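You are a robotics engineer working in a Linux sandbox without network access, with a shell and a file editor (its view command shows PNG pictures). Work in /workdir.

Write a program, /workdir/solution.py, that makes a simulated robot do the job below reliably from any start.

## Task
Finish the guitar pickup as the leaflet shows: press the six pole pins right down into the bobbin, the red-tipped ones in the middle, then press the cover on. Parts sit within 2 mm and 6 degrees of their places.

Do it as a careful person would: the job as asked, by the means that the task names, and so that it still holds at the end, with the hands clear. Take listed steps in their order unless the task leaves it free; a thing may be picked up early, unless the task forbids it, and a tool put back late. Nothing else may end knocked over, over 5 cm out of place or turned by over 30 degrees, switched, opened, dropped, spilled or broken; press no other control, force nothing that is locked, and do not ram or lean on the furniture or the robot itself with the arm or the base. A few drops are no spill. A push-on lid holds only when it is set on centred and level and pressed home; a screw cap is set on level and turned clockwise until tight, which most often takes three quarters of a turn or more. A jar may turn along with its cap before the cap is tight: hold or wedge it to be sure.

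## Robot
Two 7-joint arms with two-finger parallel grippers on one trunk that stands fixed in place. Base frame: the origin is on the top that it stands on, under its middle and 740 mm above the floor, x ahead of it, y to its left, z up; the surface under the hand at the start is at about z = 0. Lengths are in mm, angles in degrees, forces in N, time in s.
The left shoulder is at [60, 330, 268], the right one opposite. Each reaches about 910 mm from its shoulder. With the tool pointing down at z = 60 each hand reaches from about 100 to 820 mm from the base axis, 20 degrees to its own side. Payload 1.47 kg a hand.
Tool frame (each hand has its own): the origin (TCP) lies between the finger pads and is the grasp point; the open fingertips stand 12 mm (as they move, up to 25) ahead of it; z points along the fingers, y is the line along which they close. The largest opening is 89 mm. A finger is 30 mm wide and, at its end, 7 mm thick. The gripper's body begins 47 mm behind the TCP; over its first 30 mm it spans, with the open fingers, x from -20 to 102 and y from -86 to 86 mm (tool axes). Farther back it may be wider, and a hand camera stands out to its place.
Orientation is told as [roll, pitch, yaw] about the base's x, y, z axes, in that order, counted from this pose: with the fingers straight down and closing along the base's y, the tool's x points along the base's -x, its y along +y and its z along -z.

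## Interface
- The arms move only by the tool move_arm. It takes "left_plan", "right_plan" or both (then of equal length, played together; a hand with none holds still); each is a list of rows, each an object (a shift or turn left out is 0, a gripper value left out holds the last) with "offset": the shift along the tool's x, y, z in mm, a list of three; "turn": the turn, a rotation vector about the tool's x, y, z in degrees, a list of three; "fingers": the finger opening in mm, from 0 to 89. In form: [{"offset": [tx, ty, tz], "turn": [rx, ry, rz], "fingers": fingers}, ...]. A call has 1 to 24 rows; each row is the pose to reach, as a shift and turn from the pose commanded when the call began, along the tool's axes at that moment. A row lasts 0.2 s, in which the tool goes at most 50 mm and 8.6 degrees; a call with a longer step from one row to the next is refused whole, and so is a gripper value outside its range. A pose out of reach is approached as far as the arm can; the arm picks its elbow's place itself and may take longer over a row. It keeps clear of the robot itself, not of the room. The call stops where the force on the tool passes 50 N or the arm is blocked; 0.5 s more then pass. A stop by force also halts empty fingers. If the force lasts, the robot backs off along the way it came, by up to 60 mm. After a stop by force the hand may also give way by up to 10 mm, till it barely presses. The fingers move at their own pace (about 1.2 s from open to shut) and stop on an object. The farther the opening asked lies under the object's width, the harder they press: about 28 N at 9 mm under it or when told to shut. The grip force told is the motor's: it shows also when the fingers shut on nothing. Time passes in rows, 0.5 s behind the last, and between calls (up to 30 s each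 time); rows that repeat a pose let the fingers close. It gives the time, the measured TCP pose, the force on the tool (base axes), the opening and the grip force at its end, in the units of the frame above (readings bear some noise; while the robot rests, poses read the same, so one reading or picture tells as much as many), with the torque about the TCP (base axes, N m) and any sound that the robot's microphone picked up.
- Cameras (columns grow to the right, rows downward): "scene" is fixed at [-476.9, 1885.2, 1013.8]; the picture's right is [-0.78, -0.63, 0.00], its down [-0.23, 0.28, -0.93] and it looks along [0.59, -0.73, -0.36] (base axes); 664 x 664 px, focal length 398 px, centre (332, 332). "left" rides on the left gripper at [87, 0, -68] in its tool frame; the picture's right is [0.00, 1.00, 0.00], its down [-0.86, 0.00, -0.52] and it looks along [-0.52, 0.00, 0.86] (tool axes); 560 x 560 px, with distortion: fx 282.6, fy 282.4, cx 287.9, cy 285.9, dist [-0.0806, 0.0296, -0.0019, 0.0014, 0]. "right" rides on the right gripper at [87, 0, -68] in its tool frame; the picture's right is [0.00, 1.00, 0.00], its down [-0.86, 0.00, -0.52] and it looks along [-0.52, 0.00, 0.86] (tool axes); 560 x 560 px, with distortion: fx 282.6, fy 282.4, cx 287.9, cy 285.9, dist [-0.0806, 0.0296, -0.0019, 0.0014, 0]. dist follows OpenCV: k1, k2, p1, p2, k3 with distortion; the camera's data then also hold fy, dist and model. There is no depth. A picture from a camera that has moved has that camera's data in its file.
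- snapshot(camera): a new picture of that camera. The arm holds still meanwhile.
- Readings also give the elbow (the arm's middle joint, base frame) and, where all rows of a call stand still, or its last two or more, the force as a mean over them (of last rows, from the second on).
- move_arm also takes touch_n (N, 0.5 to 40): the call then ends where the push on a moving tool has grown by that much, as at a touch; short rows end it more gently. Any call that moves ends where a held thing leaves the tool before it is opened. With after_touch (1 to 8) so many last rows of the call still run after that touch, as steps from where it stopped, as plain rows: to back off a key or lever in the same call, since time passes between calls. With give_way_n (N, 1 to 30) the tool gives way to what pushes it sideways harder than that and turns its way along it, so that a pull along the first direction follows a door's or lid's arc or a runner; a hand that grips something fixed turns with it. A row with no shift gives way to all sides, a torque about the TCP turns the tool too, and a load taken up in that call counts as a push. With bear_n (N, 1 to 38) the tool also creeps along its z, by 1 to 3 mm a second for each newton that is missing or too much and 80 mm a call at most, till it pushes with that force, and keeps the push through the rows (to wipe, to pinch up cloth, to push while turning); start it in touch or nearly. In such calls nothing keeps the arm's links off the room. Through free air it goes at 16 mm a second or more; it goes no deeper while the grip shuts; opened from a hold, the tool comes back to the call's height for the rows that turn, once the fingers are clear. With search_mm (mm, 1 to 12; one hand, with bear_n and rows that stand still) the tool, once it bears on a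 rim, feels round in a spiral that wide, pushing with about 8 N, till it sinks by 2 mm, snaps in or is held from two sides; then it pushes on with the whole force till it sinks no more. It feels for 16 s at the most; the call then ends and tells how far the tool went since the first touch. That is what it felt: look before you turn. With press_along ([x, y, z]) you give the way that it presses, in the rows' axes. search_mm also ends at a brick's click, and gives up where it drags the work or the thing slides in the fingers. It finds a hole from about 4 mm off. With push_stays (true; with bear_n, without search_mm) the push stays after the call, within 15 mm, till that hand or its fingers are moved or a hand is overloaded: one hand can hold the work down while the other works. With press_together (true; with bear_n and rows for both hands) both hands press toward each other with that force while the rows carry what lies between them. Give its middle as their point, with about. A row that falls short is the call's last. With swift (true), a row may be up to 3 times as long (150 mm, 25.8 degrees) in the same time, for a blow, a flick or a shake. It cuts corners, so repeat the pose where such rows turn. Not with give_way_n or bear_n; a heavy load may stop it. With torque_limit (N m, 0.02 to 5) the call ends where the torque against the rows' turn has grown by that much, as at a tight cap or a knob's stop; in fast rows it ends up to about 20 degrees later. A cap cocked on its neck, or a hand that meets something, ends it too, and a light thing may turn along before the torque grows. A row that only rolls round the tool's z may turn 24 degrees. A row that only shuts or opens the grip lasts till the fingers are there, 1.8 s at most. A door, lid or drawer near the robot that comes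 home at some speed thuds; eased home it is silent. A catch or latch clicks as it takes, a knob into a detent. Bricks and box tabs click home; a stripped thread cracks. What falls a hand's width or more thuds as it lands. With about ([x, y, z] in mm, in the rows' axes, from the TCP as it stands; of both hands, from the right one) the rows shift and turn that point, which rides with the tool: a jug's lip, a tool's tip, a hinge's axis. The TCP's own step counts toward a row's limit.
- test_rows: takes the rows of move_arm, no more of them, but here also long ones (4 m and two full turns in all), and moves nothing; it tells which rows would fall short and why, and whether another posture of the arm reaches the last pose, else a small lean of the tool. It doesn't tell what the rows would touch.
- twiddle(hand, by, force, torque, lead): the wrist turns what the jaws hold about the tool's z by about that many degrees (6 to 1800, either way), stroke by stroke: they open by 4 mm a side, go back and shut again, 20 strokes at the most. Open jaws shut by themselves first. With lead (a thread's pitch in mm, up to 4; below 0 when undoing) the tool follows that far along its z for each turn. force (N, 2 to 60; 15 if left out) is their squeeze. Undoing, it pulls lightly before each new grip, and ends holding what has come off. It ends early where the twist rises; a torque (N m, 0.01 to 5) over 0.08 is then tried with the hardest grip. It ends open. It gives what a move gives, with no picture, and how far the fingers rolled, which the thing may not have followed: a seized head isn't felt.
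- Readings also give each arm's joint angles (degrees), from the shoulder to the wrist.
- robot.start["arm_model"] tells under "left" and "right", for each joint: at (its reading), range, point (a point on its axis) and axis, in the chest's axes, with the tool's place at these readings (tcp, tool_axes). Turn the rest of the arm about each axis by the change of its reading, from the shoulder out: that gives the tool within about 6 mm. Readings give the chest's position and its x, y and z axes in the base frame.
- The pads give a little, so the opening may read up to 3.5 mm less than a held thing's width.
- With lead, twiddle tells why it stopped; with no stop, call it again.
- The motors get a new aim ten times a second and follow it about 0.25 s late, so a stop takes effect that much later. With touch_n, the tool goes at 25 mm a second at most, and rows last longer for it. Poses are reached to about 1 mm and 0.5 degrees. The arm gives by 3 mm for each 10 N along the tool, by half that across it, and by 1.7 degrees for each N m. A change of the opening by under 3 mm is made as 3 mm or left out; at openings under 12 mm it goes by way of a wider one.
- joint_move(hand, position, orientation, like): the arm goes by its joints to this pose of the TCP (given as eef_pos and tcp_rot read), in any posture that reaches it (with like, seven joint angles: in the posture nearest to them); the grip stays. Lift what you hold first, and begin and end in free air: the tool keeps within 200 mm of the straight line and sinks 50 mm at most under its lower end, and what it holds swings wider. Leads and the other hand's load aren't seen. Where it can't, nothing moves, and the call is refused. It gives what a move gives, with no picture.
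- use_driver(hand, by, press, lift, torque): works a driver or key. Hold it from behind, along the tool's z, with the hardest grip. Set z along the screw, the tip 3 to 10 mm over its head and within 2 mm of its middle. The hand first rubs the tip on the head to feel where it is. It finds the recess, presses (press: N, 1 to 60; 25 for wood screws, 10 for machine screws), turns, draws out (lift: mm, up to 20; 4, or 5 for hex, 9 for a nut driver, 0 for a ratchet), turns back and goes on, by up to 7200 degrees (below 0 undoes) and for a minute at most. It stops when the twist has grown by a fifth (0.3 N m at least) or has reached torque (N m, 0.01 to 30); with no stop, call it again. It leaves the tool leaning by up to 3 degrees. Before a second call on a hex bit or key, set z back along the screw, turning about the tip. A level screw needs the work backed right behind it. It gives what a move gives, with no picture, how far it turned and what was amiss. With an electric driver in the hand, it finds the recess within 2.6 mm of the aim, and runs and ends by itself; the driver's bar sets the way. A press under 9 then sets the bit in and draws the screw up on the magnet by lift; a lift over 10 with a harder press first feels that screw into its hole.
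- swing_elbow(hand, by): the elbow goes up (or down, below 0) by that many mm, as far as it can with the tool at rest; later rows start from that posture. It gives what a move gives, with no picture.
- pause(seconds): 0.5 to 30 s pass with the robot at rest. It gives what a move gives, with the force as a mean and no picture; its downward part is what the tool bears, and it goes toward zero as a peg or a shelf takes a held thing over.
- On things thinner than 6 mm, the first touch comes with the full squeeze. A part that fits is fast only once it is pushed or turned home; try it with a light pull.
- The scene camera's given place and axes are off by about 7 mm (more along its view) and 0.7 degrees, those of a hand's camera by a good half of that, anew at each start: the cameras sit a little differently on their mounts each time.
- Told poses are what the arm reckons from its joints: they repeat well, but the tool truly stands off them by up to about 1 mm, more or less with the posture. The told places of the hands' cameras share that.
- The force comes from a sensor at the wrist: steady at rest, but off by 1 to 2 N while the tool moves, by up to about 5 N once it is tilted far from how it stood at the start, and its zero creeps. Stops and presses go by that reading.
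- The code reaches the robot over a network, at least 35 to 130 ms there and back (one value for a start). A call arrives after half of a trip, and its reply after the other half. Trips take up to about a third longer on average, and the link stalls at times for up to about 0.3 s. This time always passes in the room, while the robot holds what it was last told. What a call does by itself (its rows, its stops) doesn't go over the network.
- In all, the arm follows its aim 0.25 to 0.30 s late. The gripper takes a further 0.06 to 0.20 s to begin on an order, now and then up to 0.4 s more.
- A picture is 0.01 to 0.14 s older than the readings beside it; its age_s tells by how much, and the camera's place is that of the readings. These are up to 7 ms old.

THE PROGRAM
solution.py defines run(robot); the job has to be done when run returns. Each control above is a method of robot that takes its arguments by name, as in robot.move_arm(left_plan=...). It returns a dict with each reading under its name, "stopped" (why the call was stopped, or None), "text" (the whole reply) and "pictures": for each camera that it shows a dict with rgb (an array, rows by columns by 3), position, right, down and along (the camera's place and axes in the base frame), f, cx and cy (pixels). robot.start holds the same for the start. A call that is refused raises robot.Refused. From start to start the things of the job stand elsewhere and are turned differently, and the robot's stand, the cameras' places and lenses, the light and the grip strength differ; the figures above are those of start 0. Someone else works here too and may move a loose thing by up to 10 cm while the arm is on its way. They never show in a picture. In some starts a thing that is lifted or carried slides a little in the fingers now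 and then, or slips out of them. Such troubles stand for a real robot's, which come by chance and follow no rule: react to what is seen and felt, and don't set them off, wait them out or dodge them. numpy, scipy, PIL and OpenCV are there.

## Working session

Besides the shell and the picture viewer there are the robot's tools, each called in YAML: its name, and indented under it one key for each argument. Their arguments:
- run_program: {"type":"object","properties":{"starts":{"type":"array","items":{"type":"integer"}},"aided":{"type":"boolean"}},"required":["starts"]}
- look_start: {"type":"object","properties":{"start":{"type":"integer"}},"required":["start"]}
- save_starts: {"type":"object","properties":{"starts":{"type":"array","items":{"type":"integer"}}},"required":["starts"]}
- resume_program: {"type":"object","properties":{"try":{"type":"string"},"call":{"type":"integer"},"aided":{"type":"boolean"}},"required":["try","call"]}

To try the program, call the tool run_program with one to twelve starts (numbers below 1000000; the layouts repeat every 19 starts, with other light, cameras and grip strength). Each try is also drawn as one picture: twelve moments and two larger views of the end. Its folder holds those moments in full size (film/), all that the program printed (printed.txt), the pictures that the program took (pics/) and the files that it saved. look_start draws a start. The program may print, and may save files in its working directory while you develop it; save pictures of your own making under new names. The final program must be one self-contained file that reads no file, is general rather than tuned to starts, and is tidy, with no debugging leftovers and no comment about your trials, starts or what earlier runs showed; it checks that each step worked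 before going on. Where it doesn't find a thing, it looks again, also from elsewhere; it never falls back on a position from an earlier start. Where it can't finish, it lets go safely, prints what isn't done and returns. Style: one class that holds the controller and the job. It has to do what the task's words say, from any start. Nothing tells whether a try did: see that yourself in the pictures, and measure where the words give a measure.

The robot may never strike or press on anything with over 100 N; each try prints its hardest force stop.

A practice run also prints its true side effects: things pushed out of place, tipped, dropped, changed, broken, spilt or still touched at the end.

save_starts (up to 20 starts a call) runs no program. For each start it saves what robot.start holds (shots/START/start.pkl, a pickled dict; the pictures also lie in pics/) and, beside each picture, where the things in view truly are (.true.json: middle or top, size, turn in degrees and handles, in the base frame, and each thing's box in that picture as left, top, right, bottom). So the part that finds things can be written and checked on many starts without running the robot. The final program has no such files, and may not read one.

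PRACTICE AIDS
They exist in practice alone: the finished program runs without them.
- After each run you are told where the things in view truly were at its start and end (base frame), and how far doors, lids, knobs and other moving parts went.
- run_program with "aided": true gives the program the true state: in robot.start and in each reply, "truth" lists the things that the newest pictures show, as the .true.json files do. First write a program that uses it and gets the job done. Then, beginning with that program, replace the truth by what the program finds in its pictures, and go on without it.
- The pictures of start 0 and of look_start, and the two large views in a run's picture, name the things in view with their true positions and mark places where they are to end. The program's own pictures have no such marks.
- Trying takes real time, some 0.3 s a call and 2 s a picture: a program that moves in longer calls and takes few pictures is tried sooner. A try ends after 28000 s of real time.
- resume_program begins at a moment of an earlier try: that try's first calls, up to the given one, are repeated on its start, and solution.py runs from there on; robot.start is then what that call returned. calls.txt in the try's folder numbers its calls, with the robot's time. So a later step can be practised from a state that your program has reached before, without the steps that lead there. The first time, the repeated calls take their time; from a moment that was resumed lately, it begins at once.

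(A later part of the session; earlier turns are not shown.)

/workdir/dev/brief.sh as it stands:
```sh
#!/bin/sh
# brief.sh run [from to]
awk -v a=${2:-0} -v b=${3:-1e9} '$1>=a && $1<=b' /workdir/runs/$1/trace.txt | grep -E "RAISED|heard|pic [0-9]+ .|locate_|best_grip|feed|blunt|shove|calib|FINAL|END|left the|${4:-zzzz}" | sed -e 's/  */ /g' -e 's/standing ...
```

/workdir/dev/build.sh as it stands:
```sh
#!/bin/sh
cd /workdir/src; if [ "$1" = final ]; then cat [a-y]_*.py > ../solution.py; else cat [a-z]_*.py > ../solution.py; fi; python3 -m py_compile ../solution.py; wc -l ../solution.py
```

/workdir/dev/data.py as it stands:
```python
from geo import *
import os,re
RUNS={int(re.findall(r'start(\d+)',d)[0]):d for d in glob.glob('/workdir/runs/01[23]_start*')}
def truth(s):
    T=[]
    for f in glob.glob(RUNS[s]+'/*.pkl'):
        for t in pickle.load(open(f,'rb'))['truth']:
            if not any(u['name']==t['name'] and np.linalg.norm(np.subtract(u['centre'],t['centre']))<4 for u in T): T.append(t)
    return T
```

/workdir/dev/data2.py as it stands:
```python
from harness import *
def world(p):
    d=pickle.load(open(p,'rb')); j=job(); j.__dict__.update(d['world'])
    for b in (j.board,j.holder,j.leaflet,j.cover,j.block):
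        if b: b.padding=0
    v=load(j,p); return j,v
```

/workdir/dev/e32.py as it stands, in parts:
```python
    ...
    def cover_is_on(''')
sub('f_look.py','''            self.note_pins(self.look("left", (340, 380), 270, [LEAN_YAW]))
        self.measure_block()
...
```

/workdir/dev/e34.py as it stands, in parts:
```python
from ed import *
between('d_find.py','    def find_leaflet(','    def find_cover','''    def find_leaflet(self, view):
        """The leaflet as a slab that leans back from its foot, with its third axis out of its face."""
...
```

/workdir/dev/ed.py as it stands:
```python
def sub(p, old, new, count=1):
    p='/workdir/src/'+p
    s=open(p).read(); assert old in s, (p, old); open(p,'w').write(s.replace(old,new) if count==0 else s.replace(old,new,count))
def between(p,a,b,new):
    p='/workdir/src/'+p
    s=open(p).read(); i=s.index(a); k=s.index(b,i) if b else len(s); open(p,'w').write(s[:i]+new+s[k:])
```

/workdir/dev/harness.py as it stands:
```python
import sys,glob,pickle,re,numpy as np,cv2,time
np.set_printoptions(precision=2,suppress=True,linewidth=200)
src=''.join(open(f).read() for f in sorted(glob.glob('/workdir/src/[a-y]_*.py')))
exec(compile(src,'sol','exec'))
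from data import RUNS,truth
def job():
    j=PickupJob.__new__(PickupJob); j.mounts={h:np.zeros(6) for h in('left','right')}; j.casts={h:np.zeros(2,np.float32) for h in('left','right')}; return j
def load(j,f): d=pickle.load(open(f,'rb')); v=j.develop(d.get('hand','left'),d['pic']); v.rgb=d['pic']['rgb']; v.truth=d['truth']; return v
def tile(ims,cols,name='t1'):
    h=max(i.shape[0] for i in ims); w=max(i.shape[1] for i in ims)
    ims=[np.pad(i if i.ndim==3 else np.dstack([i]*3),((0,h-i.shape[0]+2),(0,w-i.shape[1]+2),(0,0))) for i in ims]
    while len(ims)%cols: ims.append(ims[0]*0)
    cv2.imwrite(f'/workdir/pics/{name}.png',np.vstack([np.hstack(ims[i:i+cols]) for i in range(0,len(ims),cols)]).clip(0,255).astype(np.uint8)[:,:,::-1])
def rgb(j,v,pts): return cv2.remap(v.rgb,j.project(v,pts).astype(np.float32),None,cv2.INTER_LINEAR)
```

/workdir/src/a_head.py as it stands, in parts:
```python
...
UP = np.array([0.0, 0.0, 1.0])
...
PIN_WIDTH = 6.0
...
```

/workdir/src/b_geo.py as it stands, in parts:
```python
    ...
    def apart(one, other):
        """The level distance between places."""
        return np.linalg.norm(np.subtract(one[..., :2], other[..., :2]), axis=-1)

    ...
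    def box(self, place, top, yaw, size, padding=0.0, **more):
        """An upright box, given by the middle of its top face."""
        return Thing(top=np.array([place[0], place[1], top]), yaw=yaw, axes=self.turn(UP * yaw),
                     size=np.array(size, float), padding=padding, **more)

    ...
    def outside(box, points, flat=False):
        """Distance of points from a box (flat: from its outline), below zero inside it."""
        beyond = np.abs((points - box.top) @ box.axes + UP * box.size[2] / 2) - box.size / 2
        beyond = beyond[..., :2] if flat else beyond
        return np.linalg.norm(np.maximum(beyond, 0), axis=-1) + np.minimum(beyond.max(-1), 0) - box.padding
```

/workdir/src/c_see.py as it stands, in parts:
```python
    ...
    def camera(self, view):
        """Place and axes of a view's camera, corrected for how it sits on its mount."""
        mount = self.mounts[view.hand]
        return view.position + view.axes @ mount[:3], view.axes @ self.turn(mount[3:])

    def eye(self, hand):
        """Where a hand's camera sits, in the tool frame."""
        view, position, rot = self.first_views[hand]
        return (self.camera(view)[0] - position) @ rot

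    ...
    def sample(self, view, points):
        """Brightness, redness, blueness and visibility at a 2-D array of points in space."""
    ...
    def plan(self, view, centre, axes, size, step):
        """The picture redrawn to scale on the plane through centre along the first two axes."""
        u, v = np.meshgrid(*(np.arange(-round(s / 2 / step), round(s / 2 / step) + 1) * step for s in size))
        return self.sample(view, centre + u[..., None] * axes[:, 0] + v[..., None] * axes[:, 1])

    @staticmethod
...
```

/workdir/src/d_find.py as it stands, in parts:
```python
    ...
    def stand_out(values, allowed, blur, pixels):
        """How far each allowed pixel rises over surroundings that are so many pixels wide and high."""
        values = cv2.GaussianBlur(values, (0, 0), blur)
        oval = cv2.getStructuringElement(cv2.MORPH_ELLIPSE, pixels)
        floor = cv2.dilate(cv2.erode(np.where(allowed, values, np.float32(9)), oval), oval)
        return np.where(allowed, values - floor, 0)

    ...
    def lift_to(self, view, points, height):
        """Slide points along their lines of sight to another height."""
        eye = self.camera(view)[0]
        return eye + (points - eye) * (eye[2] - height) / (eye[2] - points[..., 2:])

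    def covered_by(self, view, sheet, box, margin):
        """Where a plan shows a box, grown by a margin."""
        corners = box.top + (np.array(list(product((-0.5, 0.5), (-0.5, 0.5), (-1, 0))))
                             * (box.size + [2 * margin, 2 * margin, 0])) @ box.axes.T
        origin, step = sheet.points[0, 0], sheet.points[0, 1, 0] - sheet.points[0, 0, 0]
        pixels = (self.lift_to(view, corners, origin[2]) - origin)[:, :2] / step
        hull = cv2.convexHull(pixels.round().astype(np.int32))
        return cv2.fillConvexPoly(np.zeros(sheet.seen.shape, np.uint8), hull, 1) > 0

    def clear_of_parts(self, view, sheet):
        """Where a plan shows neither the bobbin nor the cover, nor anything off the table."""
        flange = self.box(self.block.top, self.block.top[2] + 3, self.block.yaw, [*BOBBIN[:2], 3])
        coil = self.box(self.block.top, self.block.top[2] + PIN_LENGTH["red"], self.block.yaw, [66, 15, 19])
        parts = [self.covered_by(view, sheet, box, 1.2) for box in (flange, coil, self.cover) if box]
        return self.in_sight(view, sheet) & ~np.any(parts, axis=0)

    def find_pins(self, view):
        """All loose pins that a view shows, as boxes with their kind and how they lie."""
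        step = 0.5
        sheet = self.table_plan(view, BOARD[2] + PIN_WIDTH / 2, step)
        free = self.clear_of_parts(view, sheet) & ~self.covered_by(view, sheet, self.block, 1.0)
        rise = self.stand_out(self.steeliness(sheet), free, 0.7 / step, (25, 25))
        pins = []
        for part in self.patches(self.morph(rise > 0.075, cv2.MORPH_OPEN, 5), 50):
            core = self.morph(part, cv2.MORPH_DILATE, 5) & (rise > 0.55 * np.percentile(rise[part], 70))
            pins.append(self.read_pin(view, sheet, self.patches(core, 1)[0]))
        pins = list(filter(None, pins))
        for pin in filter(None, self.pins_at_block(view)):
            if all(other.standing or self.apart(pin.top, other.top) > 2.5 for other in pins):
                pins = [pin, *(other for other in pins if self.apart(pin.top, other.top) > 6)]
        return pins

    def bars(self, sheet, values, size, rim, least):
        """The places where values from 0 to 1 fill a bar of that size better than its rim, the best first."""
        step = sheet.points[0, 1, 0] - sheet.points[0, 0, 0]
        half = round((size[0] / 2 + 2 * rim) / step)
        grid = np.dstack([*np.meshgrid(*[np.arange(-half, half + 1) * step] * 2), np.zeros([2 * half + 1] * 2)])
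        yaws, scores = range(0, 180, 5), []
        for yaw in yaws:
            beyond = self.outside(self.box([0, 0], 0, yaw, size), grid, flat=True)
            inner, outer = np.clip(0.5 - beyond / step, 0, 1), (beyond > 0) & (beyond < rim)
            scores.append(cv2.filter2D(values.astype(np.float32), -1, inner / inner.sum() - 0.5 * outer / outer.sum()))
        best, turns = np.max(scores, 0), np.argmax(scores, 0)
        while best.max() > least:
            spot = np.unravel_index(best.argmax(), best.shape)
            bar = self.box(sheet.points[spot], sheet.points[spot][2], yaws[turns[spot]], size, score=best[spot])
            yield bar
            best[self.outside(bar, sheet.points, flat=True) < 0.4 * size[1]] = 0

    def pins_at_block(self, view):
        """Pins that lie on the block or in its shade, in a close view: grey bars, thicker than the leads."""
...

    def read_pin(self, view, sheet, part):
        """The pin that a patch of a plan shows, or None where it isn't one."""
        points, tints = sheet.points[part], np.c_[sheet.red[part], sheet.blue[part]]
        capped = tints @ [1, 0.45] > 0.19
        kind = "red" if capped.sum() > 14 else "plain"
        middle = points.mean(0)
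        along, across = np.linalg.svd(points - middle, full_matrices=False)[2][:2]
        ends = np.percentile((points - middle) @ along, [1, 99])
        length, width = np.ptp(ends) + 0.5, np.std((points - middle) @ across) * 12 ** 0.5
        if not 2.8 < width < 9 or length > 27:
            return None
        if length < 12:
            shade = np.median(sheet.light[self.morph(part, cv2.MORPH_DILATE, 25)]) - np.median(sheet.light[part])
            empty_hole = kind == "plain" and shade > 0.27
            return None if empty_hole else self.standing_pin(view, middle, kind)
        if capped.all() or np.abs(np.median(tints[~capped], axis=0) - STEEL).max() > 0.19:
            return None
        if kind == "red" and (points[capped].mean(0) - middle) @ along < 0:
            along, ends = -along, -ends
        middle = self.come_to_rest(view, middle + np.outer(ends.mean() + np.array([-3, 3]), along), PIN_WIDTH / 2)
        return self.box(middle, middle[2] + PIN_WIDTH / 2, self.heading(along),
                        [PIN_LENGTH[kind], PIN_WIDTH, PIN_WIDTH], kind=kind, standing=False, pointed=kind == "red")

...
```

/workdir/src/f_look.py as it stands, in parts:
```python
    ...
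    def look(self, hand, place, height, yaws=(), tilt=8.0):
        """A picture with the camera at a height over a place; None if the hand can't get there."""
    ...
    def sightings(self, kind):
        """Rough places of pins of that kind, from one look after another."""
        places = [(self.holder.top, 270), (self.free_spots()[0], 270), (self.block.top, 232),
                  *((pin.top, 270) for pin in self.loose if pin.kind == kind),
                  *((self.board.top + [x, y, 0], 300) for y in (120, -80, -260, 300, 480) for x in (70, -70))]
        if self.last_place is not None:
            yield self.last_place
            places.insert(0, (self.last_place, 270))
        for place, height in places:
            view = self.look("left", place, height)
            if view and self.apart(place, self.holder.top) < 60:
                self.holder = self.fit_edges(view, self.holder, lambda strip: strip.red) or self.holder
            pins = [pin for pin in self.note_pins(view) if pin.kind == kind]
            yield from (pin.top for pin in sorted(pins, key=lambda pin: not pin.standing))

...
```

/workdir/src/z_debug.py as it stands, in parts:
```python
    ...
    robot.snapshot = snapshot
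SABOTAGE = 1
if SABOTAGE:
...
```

```bash
cd /workdir/dev; cat > c36.py <<'E'
from data2 import *
import harness; harness.A,harness.B=3,1.2
R=pickle.load(open('R.pkl','rb')); ims=[];seen=set()
for r in R:
    if not any(e[3]<0.55 or not e[4] for e in r[3]) and not r[1]: continue
    j,v=world(r[0])
    for x in filter(None,j.pins_at_block(v)):
        t=min([t for t in v.truth if 'pin' in t['name']],key=lambda t:j.apart(np.array(t['centre']),x.top)); c=np.array(t['centre'])
        key=(r[0].split('/')[-2],*c//5)
        if j.apart(c,x.top)>6 or key in seen or (x.score>0.68 and x.kind[:3]==t['name'][:3]): continue
        seen.add(key); sheet=j.plan(v,c,np.eye(3),(40,40),0.27)
        cool, yellow = sheet.blue - sheet.red + 0.1, -2 * sheet.blue - 0.8 * sheet.red - 0.15
        im=np.ascontiguousarray(rgb(j,v,sheet.points)); cv2.putText(im,r[0][15:-4].replace('_start',' ')+' %.2f %s'%(x.score,x.kind[0]),(2,12),0,0.35,(255,255,0),1)
        ims+=[im,(200-cool*300).clip(0,255),(200-yellow*300).clip(0,255),((sheet.red+0.45*sheet.blue>0.19)*255)]
tile(ims[:32],8)
E
python3 c36.py
```

```text
(no output)
```

View /workdir/pics/t1.png

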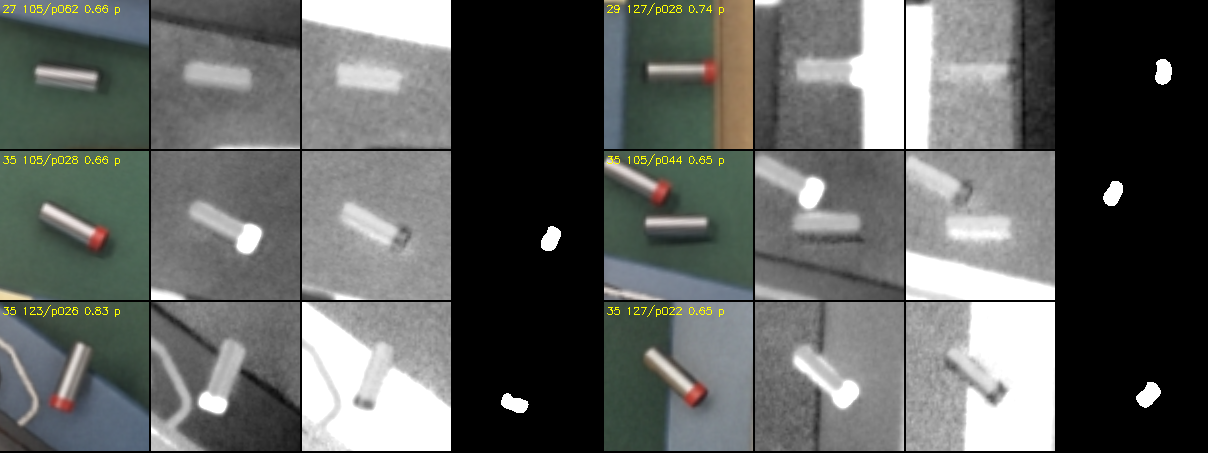

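```bash
cd /workdir; python3 - <<'E'
import sys; sys.path.insert(0,'dev')
from ed import *
sub('d_find.py','''            cool, yellow = sheet.blue - sheet.red + 0.1, -2 * sheet.blue - 0.8 * sheet.red - 0.15
''','''            cool = sheet.blue - sheet.red + 0.1
            yellow = np.minimum(-2 * sheet.blue - 0.8 * sheet.red - 0.2, 0.9 - 2 * sheet.red)
''')
sub('d_find.py','kind = "red" if capped.sum() > 14 else','kind = "red" if capped.sum() * sheet.step ** 2 > 3.5 else')
sub('c_see.py','''        return self.sample(view, centre + u[..., None] * axes[:, 0] + v[..., None] * axes[:, 1])
''','''        sheet = self.sample(view, centre + u[..., None] * axes[:, 0] + v[..., None] * axes[:, 1])
        sheet.step = step
        return sheet
''')
sub('d_find.py','''        origin, step = sheet.points[0, 0], sheet.points[0, 1, 0] - sheet.points[0, 0, 0]
        pixels = (self.lift_to(view, corners, origin[2]) - origin)[:, :2] / step
''','''        origin = sheet.points[0, 0]
        pixels = (self.lift_to(view, corners, origin[2]) - origin)[:, :2] / sheet.step
''')
sub('d_find.py','step = sheet.points[0, 1, 0] - sheet.points[0, 0, 0]','step = sheet.step')
E
cd dev; export OMP_NUM_THREADS=1 OPENBLAS_NUM_THREADS=1; timeout 250 python3 c30.py 1 3 1.2; timeout 250 python3 c30.py 1 3 1.4
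```

```text
153 found 90 missed 0 false 186
36 dist [1.17 1.82 2.11] ang [2.   5.28 9.62] score [0.56 0.62 0.76 0.79] kind 1.0
54 dist [1.28 2.55 2.8 ] ang [1.66 3.   6.37] score [0.63 0.69 0.75 0.87] kind 1.0
false scores [0.72 0.63 0.58 0.56 0.54 0.54 0.54 0.53 0.53 0.53 0.52 0.52 0.52 0.51 0.51 0.51 0.51 0.51 0.5  0.5  0.5  0.5  0.5  0.5  0.5  0.5  0.5  0.5  0.5  0.5 ]
153 found 90 missed 0 false 79
36 dist [1.21 1.8  2.11] ang [1.37 2.91 9.62] score [0.49 0.56 0.71 0.74] kind 1.0
54 dist [1.26 2.55 3.68] ang [1.66 3.   9.66] score [0.49 0.58 0.71 0.83] kind 1.0
false scores [0.7  0.62 0.58 0.51 0.5  0.5  0.49 0.48 0.47 0.46 0.46 0.46 0.45 0.45 0.45 0.45 0.45 0.44 0.44 0.44 0.44 0.44 0.44 0.43 0.43 0.43 0.43 0.43 0.43 0.43]
```

View /workdir/pics/t2.png

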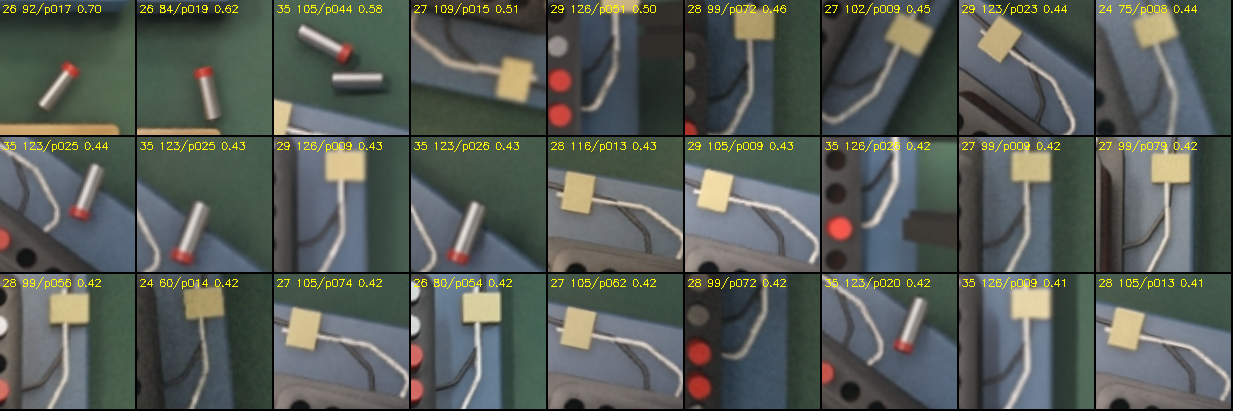

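```bash
cd /workdir/dev; python3 - <<'E'
from data2 import *
import harness; harness.A,harness.B=3,1.3
for s in ['026_start92/p017','026_start84/p019','035_start105/p044']:
    j,v=world('/workdir/runs/'+s+'.pkl')
    print(s,j.camera(v)[0],[(x.top,x.yaw,x.kind,x.score) for x in j.pins_at_block(v) if x and x.score>0.5],[(t['centre'],t['yaw']) for t in v.truth if 'pin' in t['name'] and t['tilt']>30])
E
```

```text
026_start92/p017 [253.94  22.28 185.8 ] [(array([257.69,  14.62,  29.  ]), np.float64(90.14171117870285), 'red', np.float32(0.7163964))] [([207.0, 27.0, 13.0], -33.0), ([255.0, 22.0, 13.0], -143.0), ([250.0, 139.0, 3.0], 94.0)]
026_start84/p019 [271.04 -78.43 185.75] [(array([270.97, -87.62,  29.  ]), np.float64(89.82962273389046), 'red', np.float32(0.6287666))] [([194.0, 23.0, 13.0], -51.0), ([273.0, -77.0, 13.0], -12.0), ([276.0, 14.0, 13.0], 18.0)]
035_start105/p044 [206.42 -20.05 231.66] [(array([197.03, -81.33,  16.  ]), np.float64(25.086409754579275), 'red', np.float32(0.75778055)), (array([207.35, -70.27,  16.  ]), np.float64(9.623015900743777), 'plain', np.float32(0.59596443))] [([208.0, -69.0, 13.0], 90.0), ([198.0, -82.0, 13.0], 118.0), ([243.0, 99.0, 13.0], 128.0)]
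```

```bash
cd /workdir; python3 - <<'E'
import sys; sys.path.insert(0,'dev')
from ed import *
sub('d_find.py','''            scores.append(cv2.filter2D(values.astype(np.float32), -1, inner / inner.sum() - 0.5 * outer / outer.sum()))
''','''            kernel = inner / inner.sum() - 0.5 * outer / outer.sum()
            scores.append(cv2.filter2D(values.astype(np.float32), -1, kernel, borderType=cv2.BORDER_CONSTANT))
''')
sub('d_find.py','other.top) > 2.5 for','other.top) > 4 for')
E
cd dev; export OMP_NUM_THREADS=1 OPENBLAS_NUM_THREADS=1; timeout 250 python3 c30.py 1 3 1.3; cd ..;  python3 - <<'E'
import sys; sys.path.insert(0,'dev')
from ed import *
between('d_find.py','    def bars','    def read_pin','''    def bars(self, sheet, values, least):
        """Masks of the places where values from 0 to 1 fill a pin's outline but not its rim, the best first."""
        size, yaws, scores = [17.5, PIN_WIDTH, PIN_WIDTH], range(0, 180, 5), []
        grid = sheet.points[:41, :41] - sheet.points[20, 20]
        for yaw in yaws:
            beyond = self.outside(self.box([0, 0], 0, yaw, size), grid, flat=True)
            inner, rim = np.clip(0.5 - beyond / sheet.step, 0, 1), (beyond > 0) & (beyond < 2.5)
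            kernel = inner / inner.sum() - 0.5 * rim / rim.sum()
            scores.append(cv2.filter2D(values.astype(np.float32), -1, kernel, borderType=cv2.BORDER_CONSTANT))
        best, turns = np.max(scores, 0), np.argmax(scores, 0)
        while best.max() > least:
            spot = np.unravel_index(best.argmax(), best.shape)
            beyond = self.outside(self.box(sheet.points[spot], 0, yaws[turns[spot]], size), sheet.points, flat=True)
            best[beyond < 2.5] = 0
            yield beyond < 0

    def pins_at_block(self, view):
        """Pins that lie on the block or in its shade, in a close view: grey bars, thicker than the leads."""
        eye = self.camera(view)[0]
        if self.outside(self.block, eye, flat=True) > 30 or eye[2] > 245:
            return []
        sheet = self.plan(view, self.block.top - UP * 8, np.eye(3), (180, 180), 0.7)
        cool = sheet.blue - sheet.red + 0.1
        yellow = np.minimum(-2 * sheet.blue - 0.8 * sheet.red - 0.2, 0.9 - 2 * sheet.red)
        colour = np.maximum(cv2.GaussianBlur(np.dstack([cool, yellow]), (0, 0), 1).max(2), 0)
        free = self.clear_of_parts(view, sheet) & ~self.covered_by(view, sheet, self.holder, 0)
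        fade = self.stand_out(-colour, free, 0.3, (19, 19))
        grey = np.clip(3 * fade / np.maximum(fade + colour, 0.25) - 1.3, 0, 1)
        return [self.read_pin(view, sheet, bar) for bar in self.bars(sheet, grey, 0.58 - 0.01 * self.setbacks)]

''')
sub('f_look.py','''            view = self.look("left", place, height)
            if view and self.apart(place, self.holder.top) < 60:''','''            view = self.look("left", place + min(12 * self.setbacks, 40) * self.chance.uniform(-1, 1, 3), height)
            if view and self.apart(place, self.holder.top) < 60:''')
E
sed -i 's/return j$/j.setbacks=0; return j/' dev/harness.py; grep -n "def job" -A2 dev/harness.py; sed -n '1,12p' runs/035_start105/trace.txt | cut -c1-200; sh dev/brief.sh 035_start105 0 5000 "RAISED|SABOT|brush" | cut -c1-150
```

```text
153 found 90 missed 0 false 134
36 dist [1.21 1.8  2.11] ang [1.38 3.46 9.62] score [0.53 0.59 0.74 0.77] kind 1.0
54 dist [1.26 2.65 3.68] ang [1.66 3.   6.37] score [0.56 0.64 0.73 0.85] kind 1.0
false scores [0.55 0.53 0.52 0.51 0.51 0.5  0.5  0.49 0.49 0.49 0.48 0.48 0.48 0.48 0.47 0.47 0.47 0.47 0.47 0.47 0.47 0.47 0.47 0.47 0.47 0.47 0.47 0.46 0.46 0.46]
6:def job():
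7-    j=PickupJob.__new__(PickupJob); j.mounts={h:np.zeros(6) for h in('left','right')}; j.casts={h:np.zeros(2,np.float32) for h in('left','right')}; j.setbacks=0; return j
8-def load(j,f): d=pickle.load(open(f,'rb')); v=j.develop(d.get('hand','left'),d['pic']); v.rgb=d['pic']['rgb']; v.truth=d['truth']; return v
   1.3     mv3 l [300.5, 185.8, 320.1] [0.1, 0.0, 0.1] F [0.2, 0.2, -0.1] op 88.9  
   2.7     mv4 r [300.2, -128.1, 319.7] [0.0, -0.2, 0.1] F [0.5, -0.2, 0.4] op 88.9  
   5.2     swing r [301.2, -532.7, 301.6] [0.0, 0.0, -59.4] F [0.1, 0.0, 0.0] op 88.9  
   7.7     swing l [317.0, -89.6, 300.0] [0.1, 7.8, 0.2] F [0.2, -0.4, -0.2] op 88.9  
   7.7 pic 1 clamp[207, -19, 29] y-167 t0; plain[174, 105, 22] y-89 t0; plain[174, 57, 22] y-89 t0; red-t[174, 81, 23] y-89 t0; red-t[206, 57, 23] y-89 t0; plain[243, 98, 13] y73 t90; plain[206, 81, 2
  10.8     swing l [301.5, -53.8, 334.6] [0.0, -13.7, 0.0] F [0.3, 0.3, 0.7] op 88.9  
  10.8 pic 2
  10.8 find_leaflet (<hand=left position=[200.8 -53.6 380.4]>) -> <top=[464.4 -60.1 137.1] padding=0.00>
  14.3     swing l [280.0, -24.0, 139.5] [0.1, 7.9, -0.2] F [0.2, -0.3, -0.6] op 88.9  
  14.3 pic 3
  16.2     swing l [262.2, 35.5, 236.9] [-0.2, 3.0, 45.1] F [0.1, 0.1, -0.2] op 88.9  
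  16.2 pic 4
 7.7 pic 1 clamp[207, -19, 29] y-167 t0; plain[174, 105, 22] y-89 t0; plain[174, 57, 22] y-89 t0; red-t[174, 81, 23] y-89 t0; red-t[206, 57, 23] y-89 
 39.8 locate_pin (red) -> (<top=[205.1 58.1 32. ] yaw=91.03 padding=0.00 kind=red standing=True>, left)
 39.8 best_grip (left, , 0.00) -> <position=[205.1 58.1 50.3] opening=14 cost=0.00 width=6.00 room=5.70 rating=-3.00 aside=[ 0. -1. 0.]>
 59.6 pic 12 red-t[277, -6, 130] y-167 t8;
 70.8 feed ([200.5 -19.1 83.7], R, 4.50, 7.00) -> True
 78.7 pic 13 red-t[202, -20, 48] y-168 t1;
 89.6 mv16 bear=22 give=1 l [198.2, -19.8, 74.2] [-0.4, 0.6, 103.9] F [-0.1, 1.2, 22.2] op 0.0 ['heard: snap']
 96.2 pic 14 red-t[202, -20, 42] y-168 t1;
 98.5 locate_pin (red) -> (<top=[172.7 81.8 32. ] yaw=90.80 padding=0.00 kind=red standing=True>, left)
 98.5 best_grip (left, , 0.00) -> <position=[172.7 81.8 50.3] opening=14 cost=0.00 width=6.00 room=3.50 rating=-2.90 aside=[-1. -0. 0.]>
 118.8 SABOTAGE [-2.4 -1.8 3.9]
 120.1 fit_pin RAISED dropped on purpose
 124.9 pic 17 red-t[218, -16, 50] y-79 t89;
 242.8 brush_bobbin () -> None
 242.8 fit_pin RAISED the red pin doesn't snap home
 246.0 pic 22 red-t[197, -81, 13] y118 t90;
 263.4 locate_pin (plain) -> (<top=[172.4 105.5 30. ] yaw=90.92 padding=0.00 kind=plain standing=True>, left)
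 263.4 best_grip (left, , 0.00) -> <position=[172.4 105.5 48.3] opening=14 cost=0.00 width=6.00 room=15.20 rating=-2.30 aside=[-1. -0. 0.]>
 281.2 pic 27 plain[278, -6, 129] y-77 t8;
 292.4 feed ([221.6 -14.1 83.1], R, 4.50, 7.00) -> True
 300.3 pic 28 plain[223, -15, 46] y-77 t0;
 311.4 mv16 bear=22 give=1 l [223.3, -13.6, 72.5] [-0.1, 0.7, 103.6] F [0.4, -0.1, 21.2] op 0.0 ['heard: snap']
 318.1 pic 29 plain[223, -15, 41] y-77 t0;
 321.9 locate_pin (plain) -> (<top=[204.6 82. 30. ] yaw=90.92 padding=0.00 kind=plain standing=True>, left)
 321.9 best_grip (left, , 0.00) -> <position=[204.6 82. 48.3] opening=14 cost=0.00 width=6.00 room=15.32 rating=-3.00 aside=[-0. 1. -0.]>
 342.0 pic 31 plain[136, -31, 130] y14 t9;
 353.2 feed ([191.1 -21.7 82.9], R, 4.50, 7.00) -> True
 361.5 pic 32 plain[192, -22, 47] y14 t1;
 372.8 mv16 bear=22 give=1 l [188.6, -22.6, 72.3] [-0.3, 1.0, 103.5] F [-1.0, -0.9, 21.9] op 0.0 ['heard: snap']
 379.6 pic 33 plain[192, -22, 41] y14 t0;
 382.2 locate_pin (plain) -> (<top=[173.3 57.5 30. ] yaw=90.82 padding=0.00 kind=plain standing=True>, left)
 382.2 best_grip (left, , 0.00) -> <position=[173.3 57.5 48.3] opening=14 cost=0.00 width=6.00 room=28.56 rating=-3.00 aside=[-0. 1. -0.]>
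 404.9 SABOTAGE [-2.8 0.1 8.9]
 406.1 fit_pin RAISED dropped on purpose
 414.1 pic 36 plain[187, -25, 51] y-15 t64;
 531.4 brush_bobbin () -> None
 531.4 fit_pin RAISED the plain pin doesn't snap home
 534.8 pic 41 plain[208, -69, 13] y90 t90;
 554.4 locate_pin (red) -> (<top=[196.5 -80.5 16. ] yaw=27.80 padding=0.00 kind=red  pointed=True>, left)
 554.4 best_grip (left, , 5.00) -> None
 554.4 best_grip (left, , 1.00) -> <position=[185.9 -86.1 35.6] opening=13.00 cost=0.48 width=6.00 skew=0 room=3.45 rating=-2.41 aside=[-0.9 -0.5 0. ]
 589.1 pic 48 red-t[345, 340, 3] y170 t90;
 589.1 locate_pin (red) -> (<top=[344.2 340. 6. ] yaw=80.53 padding=0.00 kind=red  pointed=True>, left)
 589.1 best_grip (left, , 5.00) -> <position=[347.7 361.2 24.3] opening=14 cost=0 width=6.00 room=153.95 rating=-2.49 aside=[ 0.1 0.4 -0. ]>
 625.9 pic 49 red-t[345, 337, 10] y-115 t0;
 625.9 locate_pin (red) -> (<top=[343.1 336.9 19. ] yaw=90.86 padding=0.00 kind=red standing=True>, left)
 625.9 best_grip (left, , 0.00) -> <position=[343.1 336.9 37.3] opening=14 cost=0.00 width=6.00 room=83.95 rating=-2.76 aside=[-1. -0. -0.]>
 657.6 feed ([210.9 -17.3 84.5], R, 4.50, 7.00) -> True
 665.0 pic 51 red-t[213, -18, 48] y79 t1;
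 675.8 mv16 bear=22 give=1 l [214.2, -16.4, 74.6] [-0.1, 0.3, 103.4] F [0.9, -0.3, 21.4] op 0.0 ['heard: snap']
 682.3 pic 52 red-t[213, -18, 42] y78 t1;
 684.6 locate_pin (plain) -> (<top=[241. 99.1 16. ] yaw=39.34 padding=0.00 kind=plain  pointed=False>, left)
 684.6 best_grip (left, , 5.00) -> None
 684.6 best_grip (left, , 1.00) -> <position=[245.6 102.9 35.6] opening=13.00 cost=0.24 width=6.00 skew=0 room=4.76 rating=-2.76 aside=[ 0.8 0.6 -0. ]
 717.5 pic 54 plain[345, 341, 3] y170 t90;
 717.5 locate_pin (plain) -> (<top=[343.9 340.9 6. ] yaw=79.49 padding=0.00 kind=plain  pointed=False>, left)
 730.3 bluntness  -> -0.98
 740.2 bluntness  -> 1.10
 740.2 best_grip (left, , 5.00) -> None
 740.2 best_grip (left, , 1.00) -> <position=[343.9 340.9 25.6] opening=13.00 cost=0.00 width=6.00 skew=0 room=119.62 rating=-3.00 aside=[0.2 1. 0. ]>
 762.9 swing l [344.8, 340.2, 134.3] [-0.1, 0.0, 119.1] F [0.0, -0.2, 0.0] op 0.0 stopped: the held thing left the tool ['heard: thud']
 762.9 lay_down RAISED the plain pin left the fingers
 762.9 fit_pin RAISED the plain pin left the fingers
 781.1 locate_pin (plain) -> (<top=[344.5 339.4 6. ] yaw=132.54 padding=0.00 kind=plain  pointed=False>, left)
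 794.4 bluntness  -> 0.67
 804.3 bluntness  -> -0.79
 804.3 best_grip (left, , 5.00) -> None
 804.3 best_grip (left, , 1.00) -> <position=[344.5 339.4 25.6] opening=13.00 cost=0.00 width=6.00 skew=0 room=63.49 rating=-2.88 aside=[-0.7 0.7 -0. 
 837.6 locate_pin (plain) -> (<top=[344.2 338.9 6. ] yaw=80.21 padding=0.00 kind=plain  pointed=False>, left)
 850.6 bluntness  -> 1.00
 860.7 bluntness  -> -0.93
 860.7 best_grip (left, , 5.00) -> <position=[347.7 359. 24.3] opening=14 cost=0 width=6.00 room=153.64 rating=-2.89 aside=[ 0.1 0.4 -0. ]>
 899.6 pic 67 plain[345, 337, 9] y-88 t0;
 899.6 locate_pin (plain) -> (<top=[343.7 336.5 17. ] yaw=90.90 padding=0.00 kind=plain standing=True>, left)
 899.6 best_grip (left, , 0.00) -> <position=[343.7 336.5 35.3] opening=14 cost=0.00 width=6.00 room=66.08 rating=-2.95 aside=[-0. 1. -0.]>
 932.5 feed ([181.7 -24.3 82.3], R, 4.50, 7.00) -> True
 940.8 pic 69 plain[182, -25, 47] y15 t0;
 952.0 mv16 bear=22 give=1 l [179.1, -25.3, 72.4] [-0.6, 0.3, 103.7] F [0.1, -2.0, 19.6] op 0.0 ['heard: snap']
 958.9 pic 70 plain[182, -25, 41] y15 t0;
 981.2 locate_pin (plain) -> (<top=[207.3 -68.2 16. ] yaw=-0.11 padding=0.00 kind=plain  pointed=False>, left)
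 981.2 best_grip (left, , 5.00) -> None
 981.2 best_grip (left, , 1.00) -> <position=[207.3 -77.2 35.4] opening=24.00 cost=0.96 width=17.00 skew=0 room=3.57 rating=-2.04 aside=[-0. -1. -0.]>
1027.3 locate_pin (plain) -> (<top=[345.6 340.1 6. ] yaw=79.35 padding=0.00 kind=plain  pointed=False>, left)
1039.8 bluntness  -> 0.92
1050.0 bluntness  -> -1.00
1050.0 best_grip (left, , 5.00) -> <position=[349.4 360.1 24.3] opening=14 cost=0 width=6.00 room=156.13 rating=-3.00 aside=[ 0.1 0.4 -0. ]>
1088.9 locate_pin (plain) -> (<top=[343.2 336.5 17. ] yaw=90.88 padding=0.00 kind=plain standing=True>, left)
1088.9 best_grip (left, , 0.00) -> <position=[343.2 336.5 35.3] opening=14 cost=0.00 width=6.00 room=66.33 rating=-3.00 aside=[-0. 1. -0.]>
1109.6 SABOTAGE [-3.7 3.4 21.8]
1110.8 fit_pin RAISED dropped on purpose
1115.4 pic 79 plain[229, -8, 56] y74 t0;
1203.4 brush_bobbin () -> None
1206.3 pic 83 plain[242, -71, 13] y6 t90;
1231.8 locate_pin (plain) -> (<top=[240.3 -70.1 16. ] yaw=94.90 padding=0.00 kind=plain  pointed=False>, left)
1231.8 best_grip (left, , 5.00) -> None
1231.8 best_grip (left, , 1.00) -> <position=[240.3 -70.1 35.6] opening=13.00 cost=0.00 width=6.00 skew=0 room=6.44 rating=-2.83 aside=[ 0.1 -1. -0. ]
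1275.3 locate_pin (plain) -> (<top=[344.4 339.2 6. ] yaw=79.48 padding=0.00 kind=plain  pointed=False>, left)
1288.3 bluntness  -> 0.99
1298.2 bluntness  -> -1.04
1298.2 best_grip (left, , 5.00) -> <position=[348.1 359.2 24.3] opening=14 cost=0 width=6.00 room=154.61 rating=-2.83 aside=[ 0.1 0.4 -0. ]>
1318.8 lay_down RAISED the plain pin left the fingers
1318.8 fit_pin RAISED the plain pin left the fingers
1322.7 pic 91 plain[340, 314, 3] y171 t90;
1356.3 locate_pin (plain) -> (<top=[339.2 313.4 6. ] yaw=79.94 padding=0.00 kind=plain  pointed=False>, left)
1369.2 bluntness  -> -1.08
1379.3 bluntness  -> 1.07
1379.3 best_grip (left, , 5.00) -> None
1379.3 best_grip (left, , 1.00) -> <position=[339.7 316.3 25.6] opening=13.00 cost=0.12 width=6.00 skew=0 room=45.18 rating=-2.84 aside=[ 0.2 1. -0. ]
1419.5 locate_pin (plain) -> (<top=[344.7 340.2 6. ] yaw=79.65 padding=0.00 kind=plain  pointed=False>, left)
1432.5 bluntness  -> 0.91
1442.6 bluntness  -> -0.95
1442.6 best_grip (left, , 5.00) -> <position=[348.3 360.2 24.3] opening=14 cost=0 width=6.00 room=154.94 rating=-2.62 aside=[ 0.1 0.4 -0. ]>
1481.5 locate_pin (plain) -> (<top=[343. 336.6 17. ] yaw=90.95 padding=0.00 kind=plain standing=True>, left)
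1481.5 best_grip (left, , 0.00) -> <position=[343. 336.6 35.3] opening=14 cost=0.00 width=6.00 room=90.58 rating=-2.80 aside=[-1. -0. -0.]>
1501.3 swing l [366.1, 205.4, 196.9] [0.0, -0.3, 112.9] F [0.9, 0.0, -0.4] op 0.0 stopped: the held thing left the tool ['heard: thud']
1501.3 measure_block RAISED the plain pin left the fingers
1501.3 fit_pin RAISED the plain pin left the fingers
1503.9 pic 104 plain[345, 205, 3] y154 t90;
1592.9 brush_bobbin () -> None
1622.2 locate_pin (plain) -> (<top=[343.5 204.7 6. ] yaw=63.71 padding=0.00 kind=plain  pointed=False>, left)
1622.2 best_grip (left, , 5.00) -> None
1622.2 best_grip (left, , 1.00) -> <position=[345.1 210.5 25.6] opening=16.13 cost=0.61 width=6.00 skew=11 room=4.08 rating=-2.18 aside=[0.3 1. 0. ]>
1665.3 locate_pin (plain) -> (<top=[345.1 340.1 6. ] yaw=79.95 padding=0.00 kind=plain  pointed=False>, left)
1678.8 bluntness  -> 1.08
1688.9 bluntness  -> -1.00
1688.9 best_grip (left, , 5.00) -> <position=[348.6 360.2 24.3] opening=14 cost=0 width=6.00 room=155.00 rating=-2.38 aside=[ 0.1 0.4 -0. ]>
1728.4 locate_pin (plain) -> (<top=[343.1 336.5 17. ] yaw=90.93 padding=0.00 kind=plain standing=True>, left)
1728.4 best_grip (left, , 0.00) -> <position=[343.1 336.5 35.3] opening=14 cost=0.00 width=6.00 room=83.65 rating=-2.53 aside=[-1. -0. -0.]>
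1751.5 pic 116 plain[276, -6, 131] y102 t7;
1762.8 feed ([231.7 -12. 82.2], R, 4.50, 7.00) -> True
1770.8 pic 117 plain[233, -13, 46] y102 t1;
1782.0 mv16 bear=22 give=1 l [234.7, -11.2, 72.3] [0.3, 0.8, 103.5] F [0.9, -0.8, 21.8] op 0.0 ['heard: snap']
1788.6 pic 118 plain[233, -13, 41] y102 t0;
1790.8 locate_cover () -> (<top=[ 171.6 -225.4 24. ] yaw=124.52 padding=0.00 lie=upright>, left)
1790.8 best_grip (left, , 0.50) -> <position=[ 171.6 -225.4 38.4] opening=36.00 cost=0.00 width=20.00 room=4.17 rating=-3.00 aside=[ 0.6 -0.8 0. ]>
1812.2 pic 120 cream[277, -6, 136] y-166 t7;
1815.7 SABOTAGE [-0.1 1.1 10.3]
1817.2 fit_cover RAISED dropped on purpose
1822.0 pic 121 cream[190, 28, 20] y-163 t90;
1830.4 locate_cover () -> (<top=[188.9 28.6 30. ] yaw=17.35 padding=0.00 lie=side>, left)
1842.8 best_grip (left, , 2.00) -> None
1842.8 best_grip (left, , 0.50) -> <position=[186.5 36.2 39.3] opening=80.00 cost=3.90 width=72.00 room=3.78 rating=1.09 aside=[-0.3 1. -0. ]>
1880.5 pic 127 cream[346, 339, 10] y170 t90;
1880.5 locate_cover () -> (<top=[344.5 338.7 20. ] yaw=169.88 padding=0.00 lie=side>, left)
1887.8 best_grip (left, , 2.00) -> <position=[342.6 328.1 23.6] opening=84 cost=0.00 width=72.00 room=35.24 rating=-2.84 aside=[0.2 1. 0. ]>
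1928.5 pic 129 cream[346, 345, 7] y170 t0;
1928.5 locate_cover () -> (<top=[344.5 345.3 14. ] yaw=170.31 padding=0.00 lie=upright>, left)
1928.5 best_grip (left, , 0.50) -> <position=[344.5 345.3 28.4] opening=36.00 cost=0.00 width=20.00 room=77.58 rating=-2.72 aside=[-1. 0.2 -0. ]>
1963.8 feed ([205.8 -18.3 75.7], R, 8.00, 10.50) -> True
1970.8 pic 131 cream[207, -19, 43] y13 t0;
1982.6 mv16 bear=22 give=1 l [206.8, -18.7, 73.2] [0.0, -0.1, 13.5] F [0.1, -0.2, 22.2] op 8.8 ['heard: snap']
1983.8 mv6 bear=1 give=1 l [206.0, -16.9, 73.2] [0.2, -0.1, 13.5] F [0.6, 1.1, 3.4] op 9.9 row 4: the held thing left the tool 
1985.4 END {'left': array([ 4. , -0.6, 5.1, -0.3, 0.3, -0.1]), 'right': array([0., 0., 0., 0., 0., 0.])} cpu 132.024150753
1986.8 FINAL [('clamp', [208.0, -19.0, 29.0], 0), ('plain', [223.0, -15.0, 41.0], 0), ('plain', [233.0, -13.0, 41.0], 0), ('red-t', [213.0, -18.0, 42.
```

```bash
cd /workdir; sed -i 's/^SABOTAGE = 1/SABOTAGE = 0/' src/z_debug.py; sh dev/build.sh; du -sh runs; df -h /workdir | tail -1
```

```text
1416 ../solution.py
5.4G	runs
/dev/vda        252G  6.9G   75G   9% /
```

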